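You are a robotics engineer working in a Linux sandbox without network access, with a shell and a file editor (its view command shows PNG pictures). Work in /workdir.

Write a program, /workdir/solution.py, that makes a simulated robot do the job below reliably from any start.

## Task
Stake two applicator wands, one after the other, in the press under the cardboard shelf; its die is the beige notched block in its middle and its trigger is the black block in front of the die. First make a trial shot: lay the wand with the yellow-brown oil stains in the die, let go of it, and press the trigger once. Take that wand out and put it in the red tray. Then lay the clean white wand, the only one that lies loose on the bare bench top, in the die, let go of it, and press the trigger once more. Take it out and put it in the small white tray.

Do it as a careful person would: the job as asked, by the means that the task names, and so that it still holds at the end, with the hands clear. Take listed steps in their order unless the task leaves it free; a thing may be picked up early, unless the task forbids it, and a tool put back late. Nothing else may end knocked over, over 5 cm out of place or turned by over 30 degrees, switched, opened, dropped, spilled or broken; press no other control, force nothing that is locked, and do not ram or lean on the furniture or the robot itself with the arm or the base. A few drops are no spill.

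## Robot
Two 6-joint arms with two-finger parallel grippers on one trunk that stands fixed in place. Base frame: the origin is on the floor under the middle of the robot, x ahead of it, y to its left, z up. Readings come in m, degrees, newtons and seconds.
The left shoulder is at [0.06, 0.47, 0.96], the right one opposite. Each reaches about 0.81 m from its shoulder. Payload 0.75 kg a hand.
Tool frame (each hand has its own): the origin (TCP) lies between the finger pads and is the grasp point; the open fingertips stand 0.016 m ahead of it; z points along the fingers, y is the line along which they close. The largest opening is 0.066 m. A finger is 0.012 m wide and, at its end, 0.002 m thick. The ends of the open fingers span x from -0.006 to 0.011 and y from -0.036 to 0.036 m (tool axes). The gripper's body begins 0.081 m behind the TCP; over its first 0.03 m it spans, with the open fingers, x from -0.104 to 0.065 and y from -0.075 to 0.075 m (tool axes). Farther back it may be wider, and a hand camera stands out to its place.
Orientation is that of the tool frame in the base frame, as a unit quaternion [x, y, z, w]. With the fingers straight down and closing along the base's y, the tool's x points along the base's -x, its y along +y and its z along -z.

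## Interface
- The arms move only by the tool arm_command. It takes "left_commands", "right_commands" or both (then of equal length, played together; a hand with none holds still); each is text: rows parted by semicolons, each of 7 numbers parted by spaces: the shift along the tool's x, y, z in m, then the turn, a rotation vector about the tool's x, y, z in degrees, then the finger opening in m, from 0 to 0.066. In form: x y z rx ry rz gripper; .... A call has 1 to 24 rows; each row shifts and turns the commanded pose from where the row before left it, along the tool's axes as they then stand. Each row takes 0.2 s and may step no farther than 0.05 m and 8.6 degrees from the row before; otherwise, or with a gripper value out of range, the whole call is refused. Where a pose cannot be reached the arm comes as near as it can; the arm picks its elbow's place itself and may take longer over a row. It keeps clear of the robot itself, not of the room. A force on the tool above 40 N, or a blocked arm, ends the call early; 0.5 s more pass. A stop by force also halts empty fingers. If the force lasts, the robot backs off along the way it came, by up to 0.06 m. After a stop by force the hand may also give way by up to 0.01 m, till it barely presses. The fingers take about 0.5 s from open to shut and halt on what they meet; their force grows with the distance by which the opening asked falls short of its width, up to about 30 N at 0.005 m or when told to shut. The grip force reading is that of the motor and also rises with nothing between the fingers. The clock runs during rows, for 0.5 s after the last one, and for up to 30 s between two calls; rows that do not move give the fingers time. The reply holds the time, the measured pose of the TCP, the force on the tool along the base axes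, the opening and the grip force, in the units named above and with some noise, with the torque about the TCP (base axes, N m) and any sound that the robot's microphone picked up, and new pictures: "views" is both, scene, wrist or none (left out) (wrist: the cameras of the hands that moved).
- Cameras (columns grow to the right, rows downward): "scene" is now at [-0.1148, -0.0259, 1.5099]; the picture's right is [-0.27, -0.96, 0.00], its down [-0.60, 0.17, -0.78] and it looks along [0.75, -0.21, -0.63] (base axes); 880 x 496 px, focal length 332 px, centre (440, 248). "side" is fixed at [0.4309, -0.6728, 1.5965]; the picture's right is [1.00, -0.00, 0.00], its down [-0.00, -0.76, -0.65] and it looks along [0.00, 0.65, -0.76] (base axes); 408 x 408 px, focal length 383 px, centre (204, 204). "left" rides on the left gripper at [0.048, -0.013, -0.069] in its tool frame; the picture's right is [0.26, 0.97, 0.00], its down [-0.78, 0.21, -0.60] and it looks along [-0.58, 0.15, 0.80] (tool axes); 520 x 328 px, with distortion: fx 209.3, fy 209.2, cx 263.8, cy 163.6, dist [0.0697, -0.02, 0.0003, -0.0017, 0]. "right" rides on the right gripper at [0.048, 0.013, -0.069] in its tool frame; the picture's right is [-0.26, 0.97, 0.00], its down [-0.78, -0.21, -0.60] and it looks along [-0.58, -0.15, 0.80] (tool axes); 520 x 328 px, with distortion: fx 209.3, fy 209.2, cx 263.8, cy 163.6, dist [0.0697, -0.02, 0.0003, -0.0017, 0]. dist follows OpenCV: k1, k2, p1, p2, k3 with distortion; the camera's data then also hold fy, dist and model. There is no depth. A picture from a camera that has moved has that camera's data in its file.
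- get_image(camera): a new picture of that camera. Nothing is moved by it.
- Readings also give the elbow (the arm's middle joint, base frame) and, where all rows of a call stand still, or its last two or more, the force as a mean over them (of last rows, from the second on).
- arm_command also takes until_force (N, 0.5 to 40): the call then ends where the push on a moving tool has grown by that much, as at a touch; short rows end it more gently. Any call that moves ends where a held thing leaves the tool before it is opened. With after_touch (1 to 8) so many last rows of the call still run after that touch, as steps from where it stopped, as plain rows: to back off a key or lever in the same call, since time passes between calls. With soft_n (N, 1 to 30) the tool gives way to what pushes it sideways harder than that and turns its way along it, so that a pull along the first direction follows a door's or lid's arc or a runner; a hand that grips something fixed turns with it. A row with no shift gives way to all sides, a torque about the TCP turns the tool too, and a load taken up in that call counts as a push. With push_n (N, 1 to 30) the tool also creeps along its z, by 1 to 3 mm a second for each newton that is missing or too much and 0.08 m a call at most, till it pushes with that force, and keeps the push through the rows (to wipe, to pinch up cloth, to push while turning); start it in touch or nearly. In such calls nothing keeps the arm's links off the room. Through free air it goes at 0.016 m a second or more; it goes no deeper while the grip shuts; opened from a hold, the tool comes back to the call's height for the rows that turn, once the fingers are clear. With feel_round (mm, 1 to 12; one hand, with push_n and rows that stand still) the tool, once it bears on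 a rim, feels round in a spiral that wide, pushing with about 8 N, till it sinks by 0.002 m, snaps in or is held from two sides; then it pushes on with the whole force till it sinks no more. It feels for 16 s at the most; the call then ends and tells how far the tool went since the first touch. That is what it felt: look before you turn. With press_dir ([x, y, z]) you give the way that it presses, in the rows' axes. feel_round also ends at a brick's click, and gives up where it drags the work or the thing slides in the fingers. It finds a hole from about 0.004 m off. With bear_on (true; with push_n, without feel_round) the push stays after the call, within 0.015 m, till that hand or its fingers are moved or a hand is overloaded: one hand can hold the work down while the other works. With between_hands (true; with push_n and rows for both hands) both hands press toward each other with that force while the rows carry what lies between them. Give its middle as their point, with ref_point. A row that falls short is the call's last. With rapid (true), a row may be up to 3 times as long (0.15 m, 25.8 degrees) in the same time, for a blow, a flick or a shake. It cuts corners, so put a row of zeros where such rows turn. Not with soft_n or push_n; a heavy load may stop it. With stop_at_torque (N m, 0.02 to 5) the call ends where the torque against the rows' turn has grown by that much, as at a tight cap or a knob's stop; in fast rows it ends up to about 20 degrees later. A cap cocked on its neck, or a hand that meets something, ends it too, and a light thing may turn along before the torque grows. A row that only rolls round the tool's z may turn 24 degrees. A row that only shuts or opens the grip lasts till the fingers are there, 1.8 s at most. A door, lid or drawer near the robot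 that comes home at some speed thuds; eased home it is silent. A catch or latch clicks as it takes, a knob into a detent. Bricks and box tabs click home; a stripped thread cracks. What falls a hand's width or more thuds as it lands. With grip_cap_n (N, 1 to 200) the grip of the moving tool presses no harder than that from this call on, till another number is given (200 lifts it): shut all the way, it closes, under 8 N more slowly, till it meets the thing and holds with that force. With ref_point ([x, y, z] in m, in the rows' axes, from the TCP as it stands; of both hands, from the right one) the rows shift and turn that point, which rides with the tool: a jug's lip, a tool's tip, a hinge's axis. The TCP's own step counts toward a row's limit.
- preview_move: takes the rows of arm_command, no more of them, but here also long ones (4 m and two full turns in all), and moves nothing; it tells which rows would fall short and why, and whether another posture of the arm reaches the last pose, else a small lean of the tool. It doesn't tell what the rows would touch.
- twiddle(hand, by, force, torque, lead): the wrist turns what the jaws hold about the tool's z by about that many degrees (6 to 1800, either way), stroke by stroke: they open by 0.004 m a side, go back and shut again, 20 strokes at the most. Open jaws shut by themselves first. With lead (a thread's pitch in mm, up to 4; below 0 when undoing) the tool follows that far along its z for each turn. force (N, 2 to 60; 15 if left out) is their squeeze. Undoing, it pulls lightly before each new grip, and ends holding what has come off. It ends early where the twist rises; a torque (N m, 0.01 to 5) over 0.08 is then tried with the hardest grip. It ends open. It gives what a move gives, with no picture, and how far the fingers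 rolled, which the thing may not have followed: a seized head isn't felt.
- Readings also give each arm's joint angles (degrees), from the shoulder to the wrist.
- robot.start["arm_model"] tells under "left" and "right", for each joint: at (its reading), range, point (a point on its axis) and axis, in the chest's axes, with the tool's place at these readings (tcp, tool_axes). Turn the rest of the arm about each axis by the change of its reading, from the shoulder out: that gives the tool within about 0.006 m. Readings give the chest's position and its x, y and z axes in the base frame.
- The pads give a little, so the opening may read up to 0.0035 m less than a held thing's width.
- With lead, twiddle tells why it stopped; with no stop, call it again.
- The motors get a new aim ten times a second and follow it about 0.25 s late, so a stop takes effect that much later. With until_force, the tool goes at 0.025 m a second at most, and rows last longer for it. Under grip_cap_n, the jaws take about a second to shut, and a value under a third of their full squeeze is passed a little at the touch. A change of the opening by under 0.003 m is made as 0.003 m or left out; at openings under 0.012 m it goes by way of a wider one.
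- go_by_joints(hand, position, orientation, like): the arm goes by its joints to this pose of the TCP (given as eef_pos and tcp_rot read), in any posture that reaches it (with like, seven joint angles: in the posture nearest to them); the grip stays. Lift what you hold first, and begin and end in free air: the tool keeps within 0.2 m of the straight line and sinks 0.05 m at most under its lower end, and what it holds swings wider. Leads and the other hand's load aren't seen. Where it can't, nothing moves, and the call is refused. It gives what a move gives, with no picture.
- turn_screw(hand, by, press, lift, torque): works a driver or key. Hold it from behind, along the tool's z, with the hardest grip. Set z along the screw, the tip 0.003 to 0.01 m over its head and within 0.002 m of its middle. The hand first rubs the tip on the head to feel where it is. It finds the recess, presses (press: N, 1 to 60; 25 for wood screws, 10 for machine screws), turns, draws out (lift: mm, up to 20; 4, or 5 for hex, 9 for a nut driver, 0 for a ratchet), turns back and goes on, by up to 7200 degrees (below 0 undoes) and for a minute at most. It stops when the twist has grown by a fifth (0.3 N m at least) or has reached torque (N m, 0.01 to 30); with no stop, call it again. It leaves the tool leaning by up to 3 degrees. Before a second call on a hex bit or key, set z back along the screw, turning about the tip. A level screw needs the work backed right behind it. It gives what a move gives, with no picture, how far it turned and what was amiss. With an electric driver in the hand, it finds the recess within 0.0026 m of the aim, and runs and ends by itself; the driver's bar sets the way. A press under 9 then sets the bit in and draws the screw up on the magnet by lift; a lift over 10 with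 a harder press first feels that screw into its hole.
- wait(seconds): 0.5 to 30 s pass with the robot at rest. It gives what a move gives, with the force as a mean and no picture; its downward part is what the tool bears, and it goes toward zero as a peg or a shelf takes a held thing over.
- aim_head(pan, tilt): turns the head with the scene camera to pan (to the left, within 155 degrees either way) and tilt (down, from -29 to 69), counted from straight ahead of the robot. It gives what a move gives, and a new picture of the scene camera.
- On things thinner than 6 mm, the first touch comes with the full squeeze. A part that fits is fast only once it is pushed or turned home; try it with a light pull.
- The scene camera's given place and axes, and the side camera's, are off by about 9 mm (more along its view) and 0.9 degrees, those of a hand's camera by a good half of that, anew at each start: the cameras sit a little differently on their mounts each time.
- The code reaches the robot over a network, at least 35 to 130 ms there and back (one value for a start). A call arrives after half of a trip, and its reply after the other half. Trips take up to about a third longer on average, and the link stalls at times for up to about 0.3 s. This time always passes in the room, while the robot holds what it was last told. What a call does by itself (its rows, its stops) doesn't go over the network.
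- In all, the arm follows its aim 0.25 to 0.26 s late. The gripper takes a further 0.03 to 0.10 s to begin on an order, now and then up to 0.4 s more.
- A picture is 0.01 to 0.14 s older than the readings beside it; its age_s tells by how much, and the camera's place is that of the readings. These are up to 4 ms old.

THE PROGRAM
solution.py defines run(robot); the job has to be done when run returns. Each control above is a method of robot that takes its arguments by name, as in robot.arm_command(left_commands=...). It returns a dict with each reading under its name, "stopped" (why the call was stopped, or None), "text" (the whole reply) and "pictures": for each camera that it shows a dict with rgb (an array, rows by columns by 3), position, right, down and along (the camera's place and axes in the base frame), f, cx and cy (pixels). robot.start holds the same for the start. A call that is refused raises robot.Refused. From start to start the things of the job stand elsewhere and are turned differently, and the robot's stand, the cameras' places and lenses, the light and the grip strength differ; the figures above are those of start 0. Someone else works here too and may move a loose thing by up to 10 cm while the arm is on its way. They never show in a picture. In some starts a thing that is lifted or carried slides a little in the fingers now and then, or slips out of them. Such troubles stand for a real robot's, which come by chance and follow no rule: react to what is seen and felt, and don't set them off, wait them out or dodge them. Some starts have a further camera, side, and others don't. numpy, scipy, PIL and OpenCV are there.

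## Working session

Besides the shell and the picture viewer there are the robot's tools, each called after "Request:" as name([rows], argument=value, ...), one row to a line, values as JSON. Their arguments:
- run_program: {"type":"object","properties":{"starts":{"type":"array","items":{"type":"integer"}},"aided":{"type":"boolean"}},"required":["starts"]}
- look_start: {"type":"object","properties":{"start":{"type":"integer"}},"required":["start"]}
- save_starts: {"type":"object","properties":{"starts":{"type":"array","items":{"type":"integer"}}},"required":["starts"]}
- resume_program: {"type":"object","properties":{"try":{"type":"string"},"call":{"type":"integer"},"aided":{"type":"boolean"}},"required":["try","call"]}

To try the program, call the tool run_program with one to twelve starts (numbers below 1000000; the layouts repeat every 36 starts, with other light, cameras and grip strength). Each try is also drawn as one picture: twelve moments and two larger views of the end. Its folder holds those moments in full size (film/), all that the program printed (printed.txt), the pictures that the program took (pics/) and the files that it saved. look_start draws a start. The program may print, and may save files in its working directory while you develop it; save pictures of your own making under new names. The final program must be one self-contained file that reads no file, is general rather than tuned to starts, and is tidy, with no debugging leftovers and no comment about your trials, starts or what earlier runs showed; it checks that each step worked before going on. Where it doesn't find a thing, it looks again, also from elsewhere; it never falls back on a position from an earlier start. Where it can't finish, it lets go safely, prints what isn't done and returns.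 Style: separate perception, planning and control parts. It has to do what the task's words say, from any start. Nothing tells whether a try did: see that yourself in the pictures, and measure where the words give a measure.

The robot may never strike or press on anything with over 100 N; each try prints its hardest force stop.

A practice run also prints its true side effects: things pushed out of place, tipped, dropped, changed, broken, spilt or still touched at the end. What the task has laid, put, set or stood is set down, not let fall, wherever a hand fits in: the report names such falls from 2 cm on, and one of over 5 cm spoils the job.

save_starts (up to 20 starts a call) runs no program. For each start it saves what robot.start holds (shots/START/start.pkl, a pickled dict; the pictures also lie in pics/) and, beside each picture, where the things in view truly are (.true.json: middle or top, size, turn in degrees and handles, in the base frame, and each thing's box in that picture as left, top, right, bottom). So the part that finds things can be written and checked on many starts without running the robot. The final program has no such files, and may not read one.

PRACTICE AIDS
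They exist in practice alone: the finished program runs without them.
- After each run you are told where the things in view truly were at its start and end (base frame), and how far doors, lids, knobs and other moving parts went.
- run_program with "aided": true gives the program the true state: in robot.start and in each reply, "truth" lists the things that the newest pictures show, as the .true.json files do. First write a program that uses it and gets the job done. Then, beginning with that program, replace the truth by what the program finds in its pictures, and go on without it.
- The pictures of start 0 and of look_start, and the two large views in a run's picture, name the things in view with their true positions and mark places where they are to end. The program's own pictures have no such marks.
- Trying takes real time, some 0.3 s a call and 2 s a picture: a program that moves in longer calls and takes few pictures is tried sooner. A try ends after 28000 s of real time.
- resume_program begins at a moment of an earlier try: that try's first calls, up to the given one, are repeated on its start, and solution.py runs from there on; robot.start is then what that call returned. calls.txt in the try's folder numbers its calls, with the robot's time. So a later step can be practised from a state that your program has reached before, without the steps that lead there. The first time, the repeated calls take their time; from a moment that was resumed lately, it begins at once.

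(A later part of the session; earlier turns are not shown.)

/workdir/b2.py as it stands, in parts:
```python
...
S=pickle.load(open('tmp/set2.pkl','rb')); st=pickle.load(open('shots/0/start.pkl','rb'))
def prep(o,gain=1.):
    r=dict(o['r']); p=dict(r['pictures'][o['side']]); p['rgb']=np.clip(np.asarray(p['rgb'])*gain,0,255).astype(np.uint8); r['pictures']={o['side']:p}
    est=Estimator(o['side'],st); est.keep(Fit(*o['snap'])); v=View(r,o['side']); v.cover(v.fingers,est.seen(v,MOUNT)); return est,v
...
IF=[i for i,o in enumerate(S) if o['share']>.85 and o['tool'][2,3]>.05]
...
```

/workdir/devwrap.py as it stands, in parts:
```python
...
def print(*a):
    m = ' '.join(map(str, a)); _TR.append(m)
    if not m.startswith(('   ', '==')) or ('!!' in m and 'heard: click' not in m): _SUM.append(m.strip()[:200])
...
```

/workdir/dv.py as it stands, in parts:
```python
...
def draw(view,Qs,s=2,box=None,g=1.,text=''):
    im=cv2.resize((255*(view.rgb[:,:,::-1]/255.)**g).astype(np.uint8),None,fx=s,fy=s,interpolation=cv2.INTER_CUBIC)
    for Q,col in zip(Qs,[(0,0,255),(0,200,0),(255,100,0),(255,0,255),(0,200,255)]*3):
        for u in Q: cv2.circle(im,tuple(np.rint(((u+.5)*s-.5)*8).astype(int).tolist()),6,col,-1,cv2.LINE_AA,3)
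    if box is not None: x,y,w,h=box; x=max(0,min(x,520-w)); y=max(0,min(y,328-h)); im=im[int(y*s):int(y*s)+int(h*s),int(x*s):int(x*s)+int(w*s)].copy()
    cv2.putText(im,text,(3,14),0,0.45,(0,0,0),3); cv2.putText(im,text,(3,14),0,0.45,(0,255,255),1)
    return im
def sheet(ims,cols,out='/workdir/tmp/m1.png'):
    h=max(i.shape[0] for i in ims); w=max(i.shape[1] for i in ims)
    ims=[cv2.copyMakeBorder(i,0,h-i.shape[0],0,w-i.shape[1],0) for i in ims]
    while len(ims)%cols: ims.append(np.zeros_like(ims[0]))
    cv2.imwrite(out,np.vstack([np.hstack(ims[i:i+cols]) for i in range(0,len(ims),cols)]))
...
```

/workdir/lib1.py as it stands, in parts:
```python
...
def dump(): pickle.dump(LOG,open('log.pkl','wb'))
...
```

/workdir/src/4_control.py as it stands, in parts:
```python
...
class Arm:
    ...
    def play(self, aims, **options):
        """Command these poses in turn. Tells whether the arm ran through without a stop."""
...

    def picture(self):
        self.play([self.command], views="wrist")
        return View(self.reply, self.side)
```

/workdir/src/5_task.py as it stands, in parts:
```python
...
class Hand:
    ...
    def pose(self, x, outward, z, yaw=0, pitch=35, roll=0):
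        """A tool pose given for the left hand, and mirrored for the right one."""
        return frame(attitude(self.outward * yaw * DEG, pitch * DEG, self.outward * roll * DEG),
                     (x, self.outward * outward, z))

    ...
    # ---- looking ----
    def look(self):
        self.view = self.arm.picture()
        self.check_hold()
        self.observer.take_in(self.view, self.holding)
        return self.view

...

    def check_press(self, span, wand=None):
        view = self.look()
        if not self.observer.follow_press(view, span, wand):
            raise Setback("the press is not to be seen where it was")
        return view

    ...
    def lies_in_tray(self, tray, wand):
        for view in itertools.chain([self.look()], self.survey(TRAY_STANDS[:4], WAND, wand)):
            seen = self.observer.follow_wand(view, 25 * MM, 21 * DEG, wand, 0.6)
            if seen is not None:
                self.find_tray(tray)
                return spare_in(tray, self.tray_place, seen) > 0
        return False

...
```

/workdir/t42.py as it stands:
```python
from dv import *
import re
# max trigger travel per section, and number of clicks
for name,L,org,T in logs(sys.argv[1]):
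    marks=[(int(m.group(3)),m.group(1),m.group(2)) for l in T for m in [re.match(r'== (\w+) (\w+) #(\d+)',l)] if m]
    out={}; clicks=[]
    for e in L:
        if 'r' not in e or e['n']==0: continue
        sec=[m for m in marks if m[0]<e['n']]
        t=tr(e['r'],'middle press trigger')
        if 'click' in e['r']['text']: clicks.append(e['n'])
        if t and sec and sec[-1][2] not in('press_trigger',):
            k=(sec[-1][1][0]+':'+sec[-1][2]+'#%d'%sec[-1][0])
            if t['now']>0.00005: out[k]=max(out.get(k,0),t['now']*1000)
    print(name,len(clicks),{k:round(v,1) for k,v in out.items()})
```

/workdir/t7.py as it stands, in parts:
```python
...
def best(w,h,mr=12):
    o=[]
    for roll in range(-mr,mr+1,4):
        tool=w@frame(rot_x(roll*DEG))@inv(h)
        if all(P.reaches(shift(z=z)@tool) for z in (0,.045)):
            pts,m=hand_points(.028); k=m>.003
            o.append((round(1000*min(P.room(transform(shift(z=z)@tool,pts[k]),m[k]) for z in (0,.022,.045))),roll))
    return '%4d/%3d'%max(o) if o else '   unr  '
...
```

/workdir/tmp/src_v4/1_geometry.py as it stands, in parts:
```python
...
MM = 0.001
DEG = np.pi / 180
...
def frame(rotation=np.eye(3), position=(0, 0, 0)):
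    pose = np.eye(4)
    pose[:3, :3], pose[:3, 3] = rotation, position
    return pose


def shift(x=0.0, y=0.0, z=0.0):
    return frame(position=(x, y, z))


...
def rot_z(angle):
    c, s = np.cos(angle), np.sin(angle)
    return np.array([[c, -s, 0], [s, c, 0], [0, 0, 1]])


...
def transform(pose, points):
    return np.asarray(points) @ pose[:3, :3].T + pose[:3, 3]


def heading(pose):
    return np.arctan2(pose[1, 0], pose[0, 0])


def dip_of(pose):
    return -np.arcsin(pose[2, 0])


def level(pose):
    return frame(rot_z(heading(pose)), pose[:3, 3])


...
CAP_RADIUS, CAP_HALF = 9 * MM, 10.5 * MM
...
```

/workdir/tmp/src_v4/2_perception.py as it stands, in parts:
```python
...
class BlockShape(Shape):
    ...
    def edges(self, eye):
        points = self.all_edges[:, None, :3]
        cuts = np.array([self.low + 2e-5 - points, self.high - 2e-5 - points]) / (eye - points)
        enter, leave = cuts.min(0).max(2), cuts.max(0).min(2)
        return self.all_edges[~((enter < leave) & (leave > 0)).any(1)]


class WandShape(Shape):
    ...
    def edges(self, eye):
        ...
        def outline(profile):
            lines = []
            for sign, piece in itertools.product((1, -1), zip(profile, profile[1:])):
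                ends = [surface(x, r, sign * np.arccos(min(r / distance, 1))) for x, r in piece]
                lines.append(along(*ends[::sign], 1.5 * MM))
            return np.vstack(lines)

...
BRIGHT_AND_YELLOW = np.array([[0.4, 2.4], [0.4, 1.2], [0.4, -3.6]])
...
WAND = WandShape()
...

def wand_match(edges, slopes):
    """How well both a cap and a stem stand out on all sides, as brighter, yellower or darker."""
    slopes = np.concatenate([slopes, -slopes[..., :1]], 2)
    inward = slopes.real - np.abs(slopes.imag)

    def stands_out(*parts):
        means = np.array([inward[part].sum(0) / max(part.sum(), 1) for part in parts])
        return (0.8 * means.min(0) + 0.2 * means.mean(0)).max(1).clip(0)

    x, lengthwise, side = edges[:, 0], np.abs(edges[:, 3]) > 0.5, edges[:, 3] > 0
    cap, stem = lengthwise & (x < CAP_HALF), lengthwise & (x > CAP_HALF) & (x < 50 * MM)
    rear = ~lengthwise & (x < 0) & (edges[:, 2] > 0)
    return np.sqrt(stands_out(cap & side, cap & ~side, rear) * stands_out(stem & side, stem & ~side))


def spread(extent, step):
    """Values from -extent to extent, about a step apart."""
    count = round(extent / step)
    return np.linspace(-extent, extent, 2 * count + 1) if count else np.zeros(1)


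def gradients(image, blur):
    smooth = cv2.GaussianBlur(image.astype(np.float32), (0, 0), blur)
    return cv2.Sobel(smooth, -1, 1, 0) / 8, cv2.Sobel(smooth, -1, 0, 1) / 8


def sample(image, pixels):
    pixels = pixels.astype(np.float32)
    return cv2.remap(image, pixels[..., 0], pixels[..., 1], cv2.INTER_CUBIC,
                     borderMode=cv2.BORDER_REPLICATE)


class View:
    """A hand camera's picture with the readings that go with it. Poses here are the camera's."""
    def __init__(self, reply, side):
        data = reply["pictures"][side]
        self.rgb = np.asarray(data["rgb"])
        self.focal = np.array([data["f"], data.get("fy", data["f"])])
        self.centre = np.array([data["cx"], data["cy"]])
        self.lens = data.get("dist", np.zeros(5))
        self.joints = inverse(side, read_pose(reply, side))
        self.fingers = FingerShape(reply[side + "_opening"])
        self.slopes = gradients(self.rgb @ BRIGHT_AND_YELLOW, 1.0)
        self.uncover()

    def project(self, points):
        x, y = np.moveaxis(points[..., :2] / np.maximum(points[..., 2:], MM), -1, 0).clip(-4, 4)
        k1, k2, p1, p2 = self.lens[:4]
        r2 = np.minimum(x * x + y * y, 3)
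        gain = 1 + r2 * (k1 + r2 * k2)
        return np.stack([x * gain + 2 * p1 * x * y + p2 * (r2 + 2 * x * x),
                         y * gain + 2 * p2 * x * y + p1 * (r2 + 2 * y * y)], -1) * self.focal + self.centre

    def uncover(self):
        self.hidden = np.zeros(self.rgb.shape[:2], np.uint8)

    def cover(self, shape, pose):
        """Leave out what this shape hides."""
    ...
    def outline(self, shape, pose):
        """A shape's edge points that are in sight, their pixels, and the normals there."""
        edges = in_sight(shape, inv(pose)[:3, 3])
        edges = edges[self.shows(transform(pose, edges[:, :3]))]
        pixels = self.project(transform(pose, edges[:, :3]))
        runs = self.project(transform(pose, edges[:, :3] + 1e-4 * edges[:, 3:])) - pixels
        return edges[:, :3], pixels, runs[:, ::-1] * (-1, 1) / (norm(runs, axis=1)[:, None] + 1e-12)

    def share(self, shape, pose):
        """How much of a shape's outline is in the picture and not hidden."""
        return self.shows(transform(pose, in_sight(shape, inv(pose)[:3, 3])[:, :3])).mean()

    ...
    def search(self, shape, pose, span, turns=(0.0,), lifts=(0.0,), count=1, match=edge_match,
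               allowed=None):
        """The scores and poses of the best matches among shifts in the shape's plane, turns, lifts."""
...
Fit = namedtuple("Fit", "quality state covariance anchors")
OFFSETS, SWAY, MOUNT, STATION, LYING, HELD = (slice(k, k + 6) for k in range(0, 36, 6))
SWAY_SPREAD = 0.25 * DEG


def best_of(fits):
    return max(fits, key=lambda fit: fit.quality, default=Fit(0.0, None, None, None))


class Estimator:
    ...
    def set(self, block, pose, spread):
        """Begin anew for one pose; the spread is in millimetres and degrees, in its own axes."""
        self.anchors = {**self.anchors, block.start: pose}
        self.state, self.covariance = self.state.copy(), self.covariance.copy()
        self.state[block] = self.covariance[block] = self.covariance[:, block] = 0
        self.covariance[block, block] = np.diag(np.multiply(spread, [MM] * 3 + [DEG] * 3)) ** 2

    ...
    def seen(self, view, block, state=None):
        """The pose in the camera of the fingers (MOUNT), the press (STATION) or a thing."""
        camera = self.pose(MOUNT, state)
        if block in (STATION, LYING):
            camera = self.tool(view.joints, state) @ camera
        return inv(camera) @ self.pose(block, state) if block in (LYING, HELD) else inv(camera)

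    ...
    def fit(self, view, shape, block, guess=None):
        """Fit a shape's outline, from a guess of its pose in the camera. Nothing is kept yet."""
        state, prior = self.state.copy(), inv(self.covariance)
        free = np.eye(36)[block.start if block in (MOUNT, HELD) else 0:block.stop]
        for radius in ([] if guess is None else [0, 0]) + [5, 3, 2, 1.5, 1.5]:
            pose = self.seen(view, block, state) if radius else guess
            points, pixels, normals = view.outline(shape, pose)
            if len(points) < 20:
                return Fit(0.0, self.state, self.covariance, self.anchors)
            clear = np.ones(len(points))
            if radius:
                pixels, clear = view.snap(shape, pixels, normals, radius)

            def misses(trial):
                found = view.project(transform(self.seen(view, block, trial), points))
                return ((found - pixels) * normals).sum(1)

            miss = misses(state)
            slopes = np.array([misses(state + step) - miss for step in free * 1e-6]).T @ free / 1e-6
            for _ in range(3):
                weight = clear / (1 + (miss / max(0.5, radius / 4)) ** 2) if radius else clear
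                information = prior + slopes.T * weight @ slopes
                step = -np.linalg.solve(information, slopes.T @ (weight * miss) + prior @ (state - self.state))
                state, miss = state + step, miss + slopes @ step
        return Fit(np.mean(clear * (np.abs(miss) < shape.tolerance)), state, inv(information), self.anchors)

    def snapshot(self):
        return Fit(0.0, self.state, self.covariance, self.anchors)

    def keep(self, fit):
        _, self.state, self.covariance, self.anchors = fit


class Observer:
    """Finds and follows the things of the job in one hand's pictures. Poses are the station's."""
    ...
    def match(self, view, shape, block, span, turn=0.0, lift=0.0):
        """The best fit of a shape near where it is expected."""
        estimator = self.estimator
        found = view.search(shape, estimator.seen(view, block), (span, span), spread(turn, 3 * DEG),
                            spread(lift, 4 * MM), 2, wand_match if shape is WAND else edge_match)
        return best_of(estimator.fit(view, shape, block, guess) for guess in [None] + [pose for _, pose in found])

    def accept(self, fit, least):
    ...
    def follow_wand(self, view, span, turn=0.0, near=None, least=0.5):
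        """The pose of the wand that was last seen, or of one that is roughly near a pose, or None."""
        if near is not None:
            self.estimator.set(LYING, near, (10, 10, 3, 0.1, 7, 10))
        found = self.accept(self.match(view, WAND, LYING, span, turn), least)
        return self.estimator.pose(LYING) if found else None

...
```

```bash
cd /workdir && cat > t50.py <<'EOF'
import sys; sys.argv=['x']
from b2 import *
import collections
print(collections.Counter((o['name'][:3],o['q']>.6) for o in (S[i] for i in IF)))
k=0
for i in IF:
    o=S[i]
    if o['q']<.6 and not o['name'].endswith('30042'):
        k+=1
        if k%4==0 and k<60:
            est,v=prep(o); W=Observer(est).follow_wand(v,25*MM,18*DEG,level(o['W']),.5)
            print(o['name'],o['n'],o['side'],'q%.2f'%o['q'],'tray' if o['tray'] else '','true',(o['W'][:3,3]*1000).round(),round(heading(o['W'])/DEG),'found',W is not None and ((W[:3,3]*1000).round(),round(heading(W)/DEG)),'tool',(o['tool'][:3,3]*1000).round())
EOF
python3 t50.py | cut -c1-220
```

```text
Counter({('026', np.True_): 112, ('021', np.True_): 89, ('020', np.True_): 48, ('026', np.False_): 47, ('023', np.True_): 46, ('025', np.True_): 39, ('021', np.False_): 23, ('020', np.False_): 16, ('022', np.True_): 16, 
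020_start40 38 right q0.13  true [ -17. -291.   10.] 18 found (array([ -13., -285.,    9.]), -1) tool [ -23. -291.   65.]
020_start40 155 left q0.23  true [  5. 346.  10.] 48 found (array([  1., 351.,   8.]), 32) tool [-19. 351.  64.]
020_start47 222 left q0.38 tray true [ 84. 379.  13.] -1 found (array([ 89., 381.,  11.]), -12) tool [ 39. 393. 198.]
020_start67 235 left q0.17 tray true [114. 387.  13.] 178 found False tool [ 50. 395.  71.]
021_start2002 113 right q0.19 tray true [  51. -320.   14.] 21 found (array([  51., -316.,   12.]), 1) tool [  35. -323.   78.]
021_start3003 234 left q0.20 tray true [ 88. 367.  14.] 11 found (array([ 90., 373.,  15.]), -8) tool [ 48. 393.  71.]
021_start6006 43 right q0.58  true [  -7. -318.    9.] 32 found (array([  -4., -322.,   10.]), 32) tool [  -3. -330.   61.]
021_start6006 238 left q0.23 tray true [ 82. 370.  14.] 18 found (array([ 84., 372.,  14.]), 1) tool [ 40. 387. 200.]
021_start8008 238 left q0.25 tray true [ 83. 373.  14.] 18 found (array([ 82., 379.,  12.]), -1) tool [ 40. 378.  71.]
023_start10010 247 left q0.20 tray true [109. 384.  14.] 161 found False tool [ 38. 387.  72.]
023_start40 115 right q0.18 tray true [  92. -412.   14.] -7 found (array([  96., -408.,   12.]), -26) tool [  68. -390.   70.]
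023_start67 172 left q0.17  true [  1. 355.   9.] -148 found False tool [-41. 336.  61.]
025_start47 49 right q0.23  true [ -11. -441.   10.] -12 found (array([  -8., -437.,    9.]), -31) tool [  -8. -419.   61.]
025_start69 271 left q0.14 tray true [120. 363.  14.] 153 found False tool [ 46. 389.  64.]
```

```bash
cd /workdir && cat > relabel.py <<'EOF'
import sys; sys.argv=['x']
from b2 import *
def f(i):
    o=S[i]; est,v=prep(o); b=est.snapshot(); best=(0,None,0)
    mid=o['W']@shift(.0165)
    for d in ([0] if abs(dip_of(o['W']))<1*DEG else range(-24,25,6)):
        for dx,dy in ((0,0),(3,0),(-3,0),(0,3),(0,-3)):
            W=shift(*mid[:3,3]+np.array([dx,dy,0])*MM)@frame(rot_z(d*DEG)@mid[:3,:3])@shift(-.0165)
            est.keep(b); est.set(LYING,W,(5,5,2,.1,3,5)); ft=est.fit(v,WAND,LYING)
            if ft.quality>best[0]: est.keep(ft); best=(ft.quality,est.pose(LYING),v.share(WAND,est.seen(v,LYING)))
            if best[0]>.8: return best
    return best
I=[i for i,o in enumerate(S) if o['tool'][2,3]>.05]
with mp.Pool(2) as p: R=p.map(f,I)
out=[]
for i,(q,W,sh) in zip(I,R):
    o=S[i]; o['q']=q
    if q>.55: o['W'],o['share']=W,sh
    elif abs(dip_of(o['W']))>1*DEG and not o['name'].endswith('30042'): continue
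    out.append(o)
lab=[o for o in out if o['name'].endswith('30042') and o['n']>=199 and o['q']>.7]
for o in out:
    if o['name'].endswith('30042') and o['n']>=199 and o['q']<=.55: o['W']=lab[0]['W']
pickle.dump(out,open('tmp/set2.pkl','wb')); print(len(I),len(out))
EOF
cp tmp/set2.pkl tmp/set2_raw.pkl; time python3 relabel.py && python3 b2.py "[1.0]"
```

```text
542 519
follow gain 1.0 n 450 ok 380 miss 69 WRONG 1 t41 026_30042#45! 020_36#153 020_36#155 020_40#234 020_41#232 020_67#235 021_10010#271 021_3003#113 021_6006#119 021_6006#236 021_7007#40 021_8008#16 023_2002#250 023_47#118
find gain 1.0 n 105 ok 77 miss 28 WRONG 0 t97 026_30032#56 026_30032#60 026_30032#71 026_30032#75 026_30032#86 026_30032#90 026_30032#124 026_30032#128 026_30032#139 026_30032#143 026_30042#144 026_30042#146 026_30042#150 026_30042#159
real	1m7.146s
user	1m48.920s
sys	0m3.871s
```

```bash
cd /workdir && cat > v1.py <<'EOF'
import os, dv
VAR=os.environ.get('VAR','1')
def wand_match2(edges, slopes):
    signed = np.concatenate([slopes, -slopes[..., :1]], 2)
    inward = signed.real - np.abs(signed.imag)
    def so(*parts):
        means = np.array([inward[part].sum(0) / max(part.sum(), 1) for part in parts])
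        return (0.8 * means.min(0) + 0.2 * means.mean(0)).max(1).clip(0)
    def own(*parts):
        means = np.array([inward[part].sum(0).max(1) / max(part.sum(), 1) for part in parts])
        return (0.8 * means.min(0) + 0.2 * means.mean(0)).clip(0)
    un = (np.abs(slopes.real) - np.abs(slopes.imag)).max(2)
    def uns(*parts):
        means = np.array([un[part].sum(0) / max(part.sum(), 1) for part in parts])
        return (0.7 * means.min(0) + 0.3 * means.mean(0)).clip(0)
    x, lengthwise, side = edges[:, 0], np.abs(edges[:, 3]) > 0.5, edges[:, 3] > 0
    cap, stem = lengthwise & (x < CAP_HALF), lengthwise & (x > CAP_HALF) & (x < 50 * MM)
    rear = ~lengthwise & (x < 0) & (edges[:, 2] > 0)
    if VAR=='1': return np.sqrt(own(cap & side, cap & ~side, rear) * so(stem & side, stem & ~side))
    if VAR=='2': return np.cbrt(so(cap & side, cap & ~side) * own(rear) * so(stem & side, stem & ~side))
    if VAR=='3': return np.sqrt(uns(cap & side, cap & ~side, rear) * so(stem & side, stem & ~side))
    if VAR=='4': return np.sqrt(uns(cap & side, cap & ~side, rear) * uns(stem & side, stem & ~side))
    if VAR=='5': return np.sqrt((uns(cap & side, cap & ~side, rear)+so(cap & side, cap & ~side, rear))/2 * (uns(stem & side, stem & ~side)+so(stem & side, stem & ~side))/2)
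dv.wand_match=wand_match2
_rep=report
def report(tag,f,I,g):
    if tag=='follow' or os.environ.get('FIND'): _rep(tag+VAR,f,I,g)
EOF
for v in 1 2 3 4 5; do VAR=$v python3 b2.py "[1.0]" v1.py | cut -c1-260; done
```

```text
follow1 gain 1.0 n 450 ok 390 miss 59 WRONG 1 t54 026_30042#45! 020_36#153 020_36#155 020_40#234 020_41#232 020_67#235 021_10010#271 021_2002#236 021_3003#113 021_5005#234 021_6006#119 021_6006#236 021_7007#40 021_8008#16
follow2 gain 1.0 n 450 ok 401 miss 48 WRONG 1 t49 026_30042#45! 020_36#153 020_36#155 020_40#234 020_41#232 020_67#235 021_10010#271 021_3003#113 021_6006#119 021_6006#236 021_8008#16 023_2002#250 023_47#118 023_47#244
follow3 gain 1.0 n 450 ok 391 miss 58 WRONG 1 t47 026_30042#45! 020_36#153 020_36#155 020_40#234 020_41#232 020_67#155 020_67#235 021_10010#271 021_2002#236 021_3003#113 021_6006#119 021_6006#236 021_7007#40 021_8008#16
follow4 gain 1.0 n 450 ok 393 miss 56 WRONG 1 t47 026_30042#45! 020_36#153 020_36#155 020_40#153 020_40#234 020_41#232 020_67#235 021_10010#271 021_2002#236 021_3003#113 021_6006#119 021_6006#236 023_2002#250 023_47#118
follow5 gain 1.0 n 450 ok 400 miss 49 WRONG 1 t47 026_30042#45! 020_36#153 020_36#155 020_40#234 020_41#232 020_67#235 021_10010#271 021_3003#113 021_6006#119 021_6006#236 023_2002#250 023_47#118 023_47#244 023_67#170
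```

```bash
cd /workdir && cat > t51.py <<'EOF'
import sys; sys.argv=['x']
from b2 import *
os=__import__('os'); os.environ.setdefault('VAR','2'); exec(open('v1.py').read())
want='020_36#153 020_40#234 020_41#232 020_67#235 021_10010#271 021_3003#113 021_6006#119 021_6006#236 021_8008#16 023_2002#250 023_47#118 023_47#244'.split()
ims=[]
for i in IF:
    o=S[i]; tag='%s_%s#%d'%(o['name'][:3],o['name'][9:],o['n'])
    if tag in want:
        est,v=prep(o); P=est.seen(v,STATION)@o['W']; u=v.project(transform(P,[.022,0,0])); w=int(min(22/norm(P[:3,3]),220))
        rg=np.random.default_rng(i); near=shift(*rg.uniform(-.012,.012,2))@level(o['W'])@frame(rot_z(rg.uniform(-14,14)*DEG))
        est.set(LYING,near,(10,10,3,.1,7,10)); res=v.search(WAND,est.seen(v,LYING),(.025,.025),spread(18*DEG,3*DEG),(0.,),3,dv.wand_match)
        print(tag,'q%.2f'%o['q'],'d%.0f'%(dip_of(o['W'])/DEG),[(round(float(s),2),(transform(inv(P)@p,[0,0,0])*1000).round().astype(int).tolist(),round(heading(inv(P)@p)/DEG),round(float(est.fit(v,WAND,LYING,p).quality),2)) for s,p in res])
        ims.append(draw(v,[v.outline(WAND,P)[1][::3]],300/w,(int(u[0]-w/2),int(u[1]-w/2),w,w),text=tag))
sheet(ims,6)
EOF
python3 t51.py | cut -c1-200
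```

```text
020_36#153 q0.25 d-0 [(0.25, [-25, 4, 0], -3, 0.41), (0.0, [-31, -19, 0], 21, 0.09)]
020_40#234 q0.23 d-0 [(0.15, [-15, 2, 0], 2, 0.23), (0.13, [6, -14, 0], 8, 0.18), (0.1, [5, 7, 0], -1, 0.18)]
020_41#232 q0.25 d-0 [(0.09, [-8, -24, 0], -4, 0.23), (0.02, [3, -14, 0], -7, 0.24)]
020_67#235 q0.26 d-0 [(0.14, [-8, 1, 0], -15, 0.18), (0.13, [-13, 18, 0], 0, 0.19), (0.08, [2, -16, 0], 12, 0.18)]
021_10010#271 q0.63 d1 [(0.74, [-1, 1, 0], 0, 0.6), (0.3, [22, 2, 0], -3, 0.31), (0.1, [-11, -23, 0], 15, 0.17)]
021_3003#113 q0.25 d-0 [(0.19, [-1, 13, 0], 3, 0.27), (0.18, [-2, -14, 0], 9, 0.16), (0.1, [-4, 0, 0], -12, 0.16)]
021_6006#119 q0.22 d-0 [(0.09, [1, 23, 0], -21, 0.09), (0.08, [6, -18, 0], 15, 0.17), (0.05, [-4, 2, 0], -18, 0.13)]
021_6006#236 q0.62 d9 [(0.58, [1, 0, 0], 2, 0.58), (0.25, [-16, -3, -2], 5, 0.31), (0.07, [-16, -26, -3], -10, 0.29)]
021_8008#16 q0.88 d1 [(0.77, [0, -2, 0], -5, 0.41), (0.04, [-17, -15, 0], 16, 0.23), (0.02, [-5, 37, 0], 19, 0.18)]
023_2002#250 q0.20 d-0 [(0.33, [-13, 0, 0], 0, 0.19), (0.26, [-13, -25, 0], -3, 0.34), (0.1, [-24, -8, 0], -9, 0.13)]
023_47#118 q0.26 d-0 [(0.12, [-1, -14, 0], 8, 0.16), (0.06, [-13, 1, 0], 17, 0.2), (0.0, [-16, -30, 0], -7, 0.06)]
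023_47#244 q0.56 d7 [(0.47, [0, 0, 0], 3, 0.54), (0.09, [24, -1, 3], 15, 0.14), (0.06, [30, -18, 4], 24, 0.06)]
```

View /workdir/tmp/m1.png

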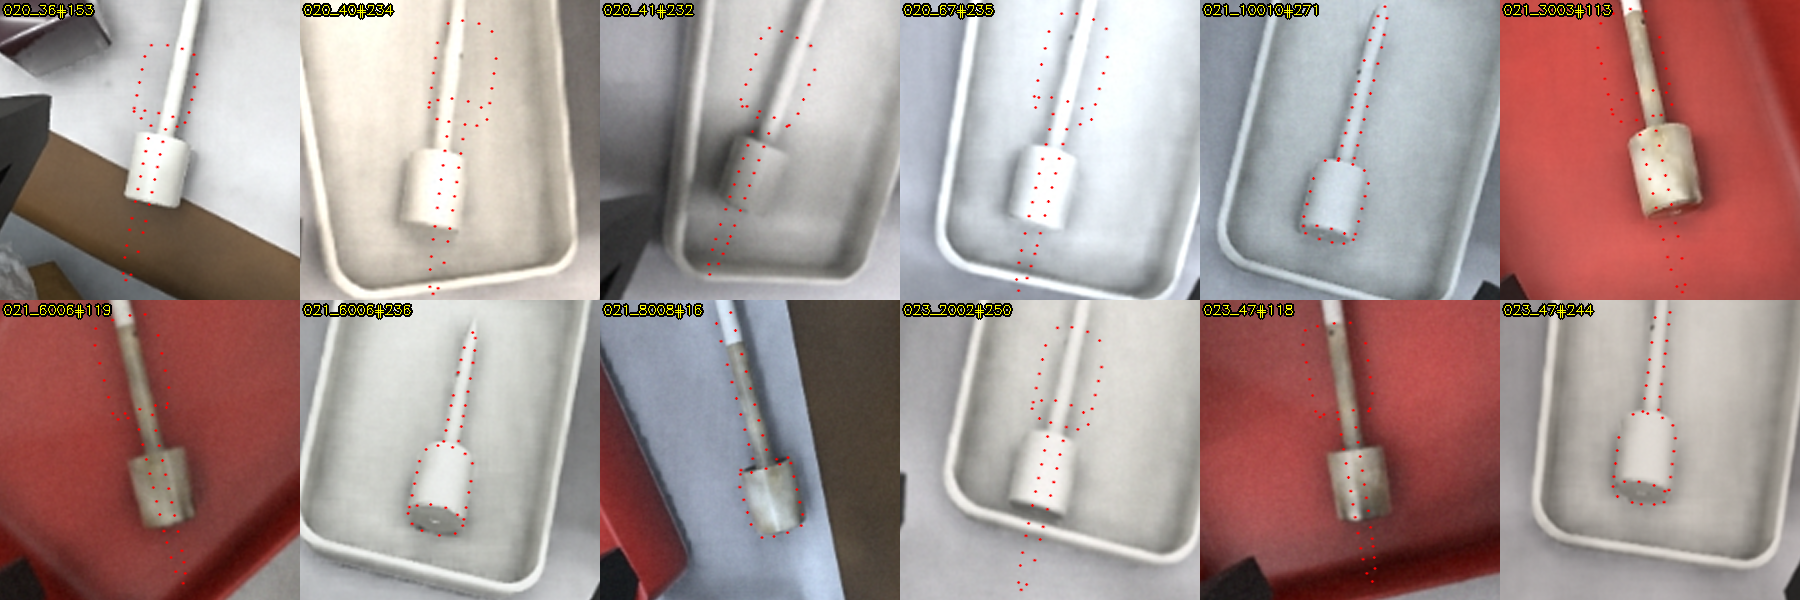

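```bash
cd /workdir && cp tmp/set2_raw.pkl tmp/set2.pkl && python3 - <<'EOF'
s=open('relabel.py').read()
s=s.replace("for d in ([0] if abs(dip_of(o['W']))<1*DEG else range(-24,25,6)):","for d in [0,180,-19,19,161,-161,-10,10,170,-170,-25,25,155,-155]:")
s=s.replace("    elif abs(dip_of(o['W']))>1*DEG and not o['name'].endswith('30042'): continue","    elif not (o['name'].endswith('30042') and o['side']=='left'): print('drop',o['name'],o['n'],round(q,2),round(o['share'],2)) if o['share']>.85 else 0; continue")
open('relabel.py','w').write(s)
EOF
python3 relabel.py | tail -12; python3 b2.py "[1.0]" | cut -c1-300; for v in 2 5; do FIND=1 VAR=$v python3 b2.py "[1.0]" v1.py | cut -c1-300; done
```

```text
drop 021_start9009 239 0.55 1.0
drop 023_start2002 168 0.48 1.0
drop 023_start47 244 0.54 0.86
drop 025_start47 275 0.54 0.86
drop 025_start49 191 0.55 1.0
drop 026_start30028 188 0.48 1.0
drop 026_start30028 190 0.49 1.0
drop 026_start30028 280 0.39 0.93
drop 026_start30037 188 0.3 1.0
drop 026_start30042 45 0.49 1.0
drop 026_start30046 180 0.44 1.0
542 484
follow gain 1.0 n 441 ok 396 miss 45 WRONG 0 t48 020_67#155 021_10010#271 021_5005#39 021_6006#236 025_69#46 026_30026#266 026_30032#47 026_30032#60 026_30032#71 026_30032#75 026_30032#86 026_30032#101 026_30032#103 026_30032#114
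find gain 1.0 n 105 ok 77 miss 28 WRONG 0 t105 026_30032#56 026_30032#60 026_30032#71 026_30032#75 026_30032#86 026_30032#90 026_30032#124 026_30032#128 026_30032#139 026_30032#143 026_30042#144 026_30042#146 026_30042#150 026_30042#159
follow2 gain 1.0 n 441 ok 407 miss 34 WRONG 0 t51 020_67#155 021_10010#271 021_6006#138 021_6006#236 023_67#170 025_20011#183 026_30026#266 026_30038#267 026_30042#144 026_30042#146 026_30042#150 026_30042#152 026_30042#159 026_30042#161
find2 gain 1.0 n 105 ok 87 miss 18 WRONG 0 t168 026_30042#144 026_30042#146 026_30042#150 026_30042#159 026_30042#161 026_30042#163 026_30042#204 026_30042#206 026_30042#219 026_30042#221 026_30042#234 026_30042#236 026_30042#249 026_30042#251
Still running in the background as job /tmp/bash_jobs.1000/4d480a9b282b (pid 8077).
```

```bash
cd /workdir && tail -2 /tmp/bash_jobs.1000/4d480a9b282b/stdout; sed -i "s/^want=.*/want='020_67#155 021_10010#271 021_6006#138 021_6006#236 023_67#170 025_20011#183 026_30026#266 026_30038#267 021_5005#39 025_69#46 026_30042#210 026_30042#163'.split()/" t51.py; python3 t51.py | cut -c1-200
```

```text
follow5 gain 1.0 n 441 ok 412 miss 29 WRONG 0 t65 020_67#155 021_10010#271 021_5005#39 021_6006#236 026_30026#266 026_30038#267 026_30042#144 026_30042#146 026_30042#150 026_30042#152 026_30042#159 026_30042#199 026_30042#204 026_30042#206
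find5 gain 1.0 n 105 ok 87 miss 18 WRONG 0 t207 026_30042#144 026_30042#146 026_30042#150 026_30042#159 026_30042#161 026_30042#163 026_30042#204 026_30042#206 026_30042#219 026_30042#221 026_30042#234 026_30042#236 026_30042#249 026_30042#251
020_67#155 q0.93 d-1 [(0.69, [-2, -1, 0], -4, 0.53), (0.22, [21, 2, 0], -13, 0.15), (0.0, [-17, -21, 0], 17, 0.08)]
021_10010#271 q0.63 d1 [(0.54, [-1, 1, 0], 0, 0.59), (0.07, [-11, 21, 0], 15, 0.34), (0.0, [-29, -21, 0], -12, 0.1)]
021_5005#39 q0.95 d0 [(0.66, [-1, 0, 0], -2, 0.94), (0.17, [0, -12, 0], 19, 0.2), (0.16, [5, 22, 0], -14, 0.12)]
021_6006#138 q0.97 d-1 [(0.66, [21, 0, 0], -2, 0.51), (0.46, [-1, 1, 0], 7, 0.35), (0.0, [-17, -20, 0], -26, 0.09)]
021_6006#236 q0.62 d9 [(0.62, [1, 0, 0], -1, 0.57), (0.09, [-20, -26, -3], -10, 0.27), (0.04, [-10, 21, -2], -16, 0.16)]
023_67#170 q0.86 d-1 [(0.66, [0, -2, 0], -4, 0.44), (0.0, [-22, -26, 1], 17, 0.14)]
025_20011#183 q0.87 d-1 [(0.67, [-1, -1, 0], -5, 0.37), (0.2, [22, 1, -1], -14, 0.29), (0.03, [-3, -12, 0], 13, 0.18)]
025_69#46 q0.91 d-1 [(0.74, [1, 0, 0], -1, 0.91), (0.29, [0, -12, 0], 17, 0.2), (0.0, [-13, -26, 0], 23, 0.13)]
026_30026#266 q0.60 d8 [(0.49, [0, 1, 0], 2, 0.58), (0.25, [23, 0, 3], 5, 0.19), (0.18, [-13, 19, -2], 20, 0.24)]
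026_30038#267 q0.67 d2 [(0.6, [1, -1, 0], 2, 0.58), (0.17, [-25, 15, -1], 23, 0.46), (0.17, [-4, -26, 0], 20, 0.1)]
026_30042#163 q0.59 d2 [(0.19, [-3, 0, 0], 1, 0.61), (0.02, [-3, -18, 0], 20, 0.08), (0.02, [-11, 15, 0], 26, 0.07)]
026_30042#210 q0.73 d7 [(0.45, [-2, 0, 0], -3, 0.74), (0.41, [24, -1, 3], 1, 0.47), (0.35, [17, 11, 2], -9, 0.45)]
```

View /workdir/tmp/m1.png

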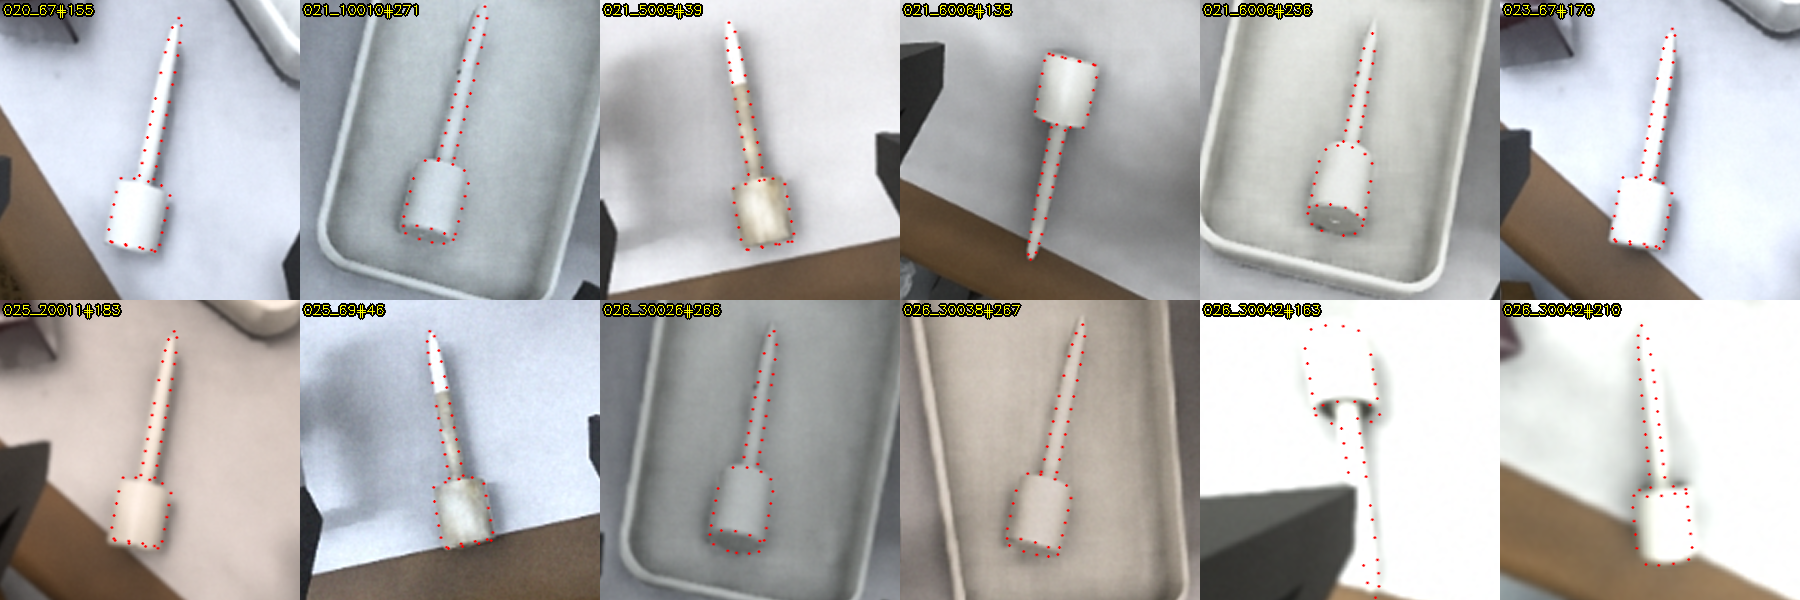

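```bash
cd /workdir && python3 - <<'EOF'
p='src/2_perception.py'; s=open(p).read()
a=s.index("def wand_match"); b=s.index("def spread(")
s=s[:a]+'''def wand_match(edges, slopes):
    """How well both a cap and a stem stand out on all sides: at all, and alike as brighter, yellower or darker."""
    askew = np.abs(slopes.imag)
    alike = np.concatenate([slopes.real - askew, -slopes.real[..., :1] - askew[..., :1]], 2)
    contrasts = np.concatenate([alike, (np.abs(slopes.real) - askew).max(2, keepdims=True)], 2)

    def stands_out(*parts):
        means = np.array([contrasts[part].sum(0) / max(part.sum(), 1) for part in parts])
        worst = (0.75 * means.min(0) + 0.25 * means.mean(0)).clip(0)
        return (worst[:, :-1].max(1) + worst[:, -1]) / 2

    x, lengthwise, side = edges[:, 0], np.abs(edges[:, 3]) > 0.5, edges[:, 3] > 0
    cap, stem = lengthwise & (x < CAP_HALF), lengthwise & (x > CAP_HALF) & (x < 50 * MM)
    rear = ~lengthwise & (x < 0) & (edges[:, 2] > 0)
    return np.sqrt(stands_out(cap & side, cap & ~side, rear) * stands_out(stem & side, stem & ~side))


'''+s[b:]
s=s.replace('''        self.slopes = gradients(self.rgb @ BRIGHT_AND_YELLOW, 1.0)
        self.uncover()
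''','''        self.slopes = gradients(self.rgb @ BRIGHT_AND_YELLOW, 1.0)
        self.glare = cv2.erode(np.float32(self.rgb.mean(2) > 250), np.ones((3, 3)))
        self.hidden = np.zeros(self.rgb.shape[:2], np.uint8)
''')
s=s.replace('''    def uncover(self):
        self.hidden = np.zeros(self.rgb.shape[:2], np.uint8)

''','')
s=s.replace('''            clear = np.ones(len(points))
            if radius:''','''            clear, blind = np.ones(len(points)), sample(view.glare, pixels[None])[0] > 0.5
            if radius:''')
s=s.replace('''        return Fit(np.mean(clear * (np.abs(miss) < shape.tolerance)), state, inv(information), self.anchors)''',
'''        quality = np.mean(np.maximum(clear * (np.abs(miss) < shape.tolerance), GLARE_CREDIT * blind))
        return Fit(quality, state, inv(information), self.anchors)''')
s=s.replace('''SWAY_SPREAD = 0.25 * DEG
''','''SWAY_SPREAD = 0.25 * DEG
GLARE_CREDIT = 0.45  # an edge that is lost in glare speaks neither for a fit nor against it
''')
s=s.replace('''        return best_of(estimator.fit(view, shape, block, guess) for guess in [None] + [pose for _, pose in found])
''','''        guesses = [pose for _, pose in found]
        fit = best_of(estimator.fit(view, shape, block, guess) for guess in [None] + guesses)
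        if shape is WAND and turn and fit.quality < 0.75:  # the stem's two edges are easily taken for each other
            fit = best_of([fit] + [estimator.fit(view, shape, block, guess @ frame(rot_z(swerve * DEG)))
                                   for guess in guesses for swerve in (-5, -2.5, 2.5, 5)])
        return fit
''')
open(p,'w').write(s)
EOF
grep -n "uncover" src/* *.py | head -5; timeout 560 python3 b2.py "[1.0, 1.12]" | cut -c1-300
```

```text
solution.py:362:        self.uncover()
solution.py:372:    def uncover(self):
t23.py:9:                v.uncover()
t26.py:8:            est.keep(Fit(*t['fit'])); v.uncover(); v.cover(v.fingers,est.seen(v,MOUNT)); S=est.seen(v,HELD); _,px,nr=v.outline(WAND,S)
follow gain 1.0 n 441 ok 426 miss 14 WRONG 1 t65 026_30042#152! 026_30026#266 026_30038#267 026_30042#144 026_30042#159 026_30042#204 026_30042#206 026_30042#219 026_30042#234 026_30042#249 026_30042#251 026_30042#257 026_30042#264 026_30042#279
find gain 1.0 n 105 ok 88 miss 17 WRONG 0 t198 026_30042#144 026_30042#146 026_30042#150 026_30042#159 026_30042#161 026_30042#163 026_30042#204 026_30042#206 026_30042#219 026_30042#221 026_30042#234 026_30042#236 026_30042#249 026_30042#251
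follow gain 1.12 n 441 ok 416 miss 23 WRONG 2 t101 026_30042#212! 026_30042#225! 021_7007#159 025_20011#268 026_30026#266 026_30038#267 026_30042#144 026_30042#159 026_30042#163 026_30042#204 026_30042#206 026_30042#210 026_30042#219 026_30042#221
```

```bash
cd /workdir && python3 - <<'EOF'
p='src/4_control.py'; s=open(p).read()
s=s.replace('''    def picture(self):
        self.play([self.command], views="wrist")
        return View(self.reply, self.side)
''','''    def picture(self, takes):
        """The exposure varies and glare hides white things, so this is the least glaring of some takes."""
        views = []
        while len(views) < takes and all(view.glare.mean() > 0.03 for view in views):
            self.play([self.command], views="wrist")
            views.append(View(self.reply, self.side))
        return min(views, key=lambda view: view.glare.mean())
''')
open(p,'w').write(s)
p='src/5_task.py'; s=open(p).read()
s=s.replace('''    def look(self):
        self.view = self.arm.picture()''','''    def look(self, takes=8):
        self.view = self.arm.picture(takes)''')
s=s.replace('''    def check_press(self, span, wand=None):
        view = self.look()''','''    def check_press(self, span, wand=None):
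        view = self.look(takes=1)''')
s=s.replace("self.observer.follow_wand(view, 25 * MM, 21 * DEG, wand, 0.6)","self.observer.follow_wand(view, 25 * MM, 21 * DEG, wand)")
open(p,'w').write(s)
EOF
./mk.sh; python3 t34.py "026_*" | head; python3 t42.py "026_*"; grep -v creep runs/026_start30028/trace.txt | grep "==\|tray q\(0.[6-9]\|1\)" | head -30 | cut -c1-90 | paste - - ; cat t39.py
```

```text
1610 solution.py
026_start30028 reject tray #41..42 [  99. -417.   17.] [ 100. -476.   17.]
026_start30046 reject tray #25..26 [  74. -309.   17.] [  76. -309.   17.]
026_start30024 2 {'r:take_from_die#107': 0.1, 'l:take_from_die#243': 0.1}
026_start30026 2 {'l:take_from_die#238': 0.2}
026_start30028 2 {}
026_start30032 0 {}
026_start30037 2 {'l:take_from_die#243': 0.3}
026_start30038 2 {'l:take_from_die#237': 0.1}
026_start30042 1 {'r:take_from_die#100': 0.1}
026_start30046 2 {'l:take_from_die#234': 0.3}
026_start30052 2 {'l:take_from_die#235': 0.3}
026_start30058 2 {'r:take_from_die#111': 0.1, 'l:take_from_die#253': 0.3}
== right find_press #2	== right find_tray #10
   #12 tray q1.00 ([ 102.  -416.3   -0.2] h-55.6 d0.0)	   #12 tray q1.00 ([ 102.  -416.3   -0.2] h-55.6 d0.0)
== right find_wand #12	== right take_loose #14
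== right put_down #32	== right release #36
== right take_loose #41	== right lay_in_die #60
== right release #73	== right press_trigger #79
== right get_clear #97	== right over_die #102
== right take_from_die #104	== right lay_in_tray #120
== right find_tray #120	   #122 tray q0.90 ([  95.5 -473.3    0.7] h-56.6 d-0.1)
   #122 tray q0.71 ([  14.1 -566.2   -0.1] h90.1 d0.0)	   #122 tray q0.70 ([  14.1 -562.3   -0. ] h-89.8 d-0.0)
   #124 tray q0.76 ([  85.6 -452.6   -0.1] h-56.3 d-0.0)	   #124 tray q1.00 ([ 100.5 -473.5    0.3] h-56.2 d-0.1)
   #126 tray q0.92 ([  94.4 -464.3    0.1] h-56.6 d0.0)	   #126 tray q0.65 ([ 100.6 -436.9   -0.1] h33.4 d-0.0)
   #128 tray q0.91 ([ 102.2 -477.2    0.3] h-56.5 d0.5)	   #128 tray q0.91 ([  86.6 -453.1    0.2] h-56.5 d-0.0)
   #128 tray q0.90 ([ 101.2 -474.3    0.1] h-56.5 d0.0)	   #128 tray q0.91 ([ 102.2 -477.2    0.3] h-56.5 d0.5)
   #130 tray q1.00 ([ 100.8 -476.6   -0.1] h-56.4 d-0.1)	== right release #133
from t6 import *
side=sys.argv[1]; rng=np.random.default_rng(int(sys.argv[2])); shape=RED_TRAY if side=='right' else WHITE_TRAY; n=0
while n<int(sys.argv[3]):
    s=int(rng.integers(36)); org,W,place=layout(s,side)
    a=rng.uniform(0,7); d=rng.uniform(.03,.1); W=shift(d*np.cos(a),d*np.sin(a))@W@frame(rot_z(rng.uniform(-.5,.5))); W=lying(W,0)
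    est=Estimator(side,st); est.set(STATION,shift(*org),(1,)*6); P=Planner(est); P.obstacles['tray']=(place,tray_boxes(shape))
    pts=transform(W,WAND_SKIN)
    if pts[:,0].min()<-.04 or (floor_under(pts)!=0).any() or P.room(pts+(0,0,.006))<.004 or spare_in(shape,place,W)>-.02: continue
    n+=1; t0=time.time(); H=P.holds_for(W,P.die_pitches()); m='direct'
    if not H:
        A=P.all_holds(W); pl=P.set_down(W,A) if A else None; m='NOHOLD' if not A else 'NOSPOT(%d)'%len(A) if pl is None else 'turn'
        if pl is not None:
            a=P.stance(W,pl[0],-.006); b=P.stance(pl[1],pl[0])
            if P.route(backed(a,HOVER),backed(b,HOVER),.018,pl[0]) is None: m='NOROUTE'
    print(s,(W[:2,3]*1000).round(),round(heading(W)/DEG),m,'t%.0f'%(time.time()-t0),flush=True)
```

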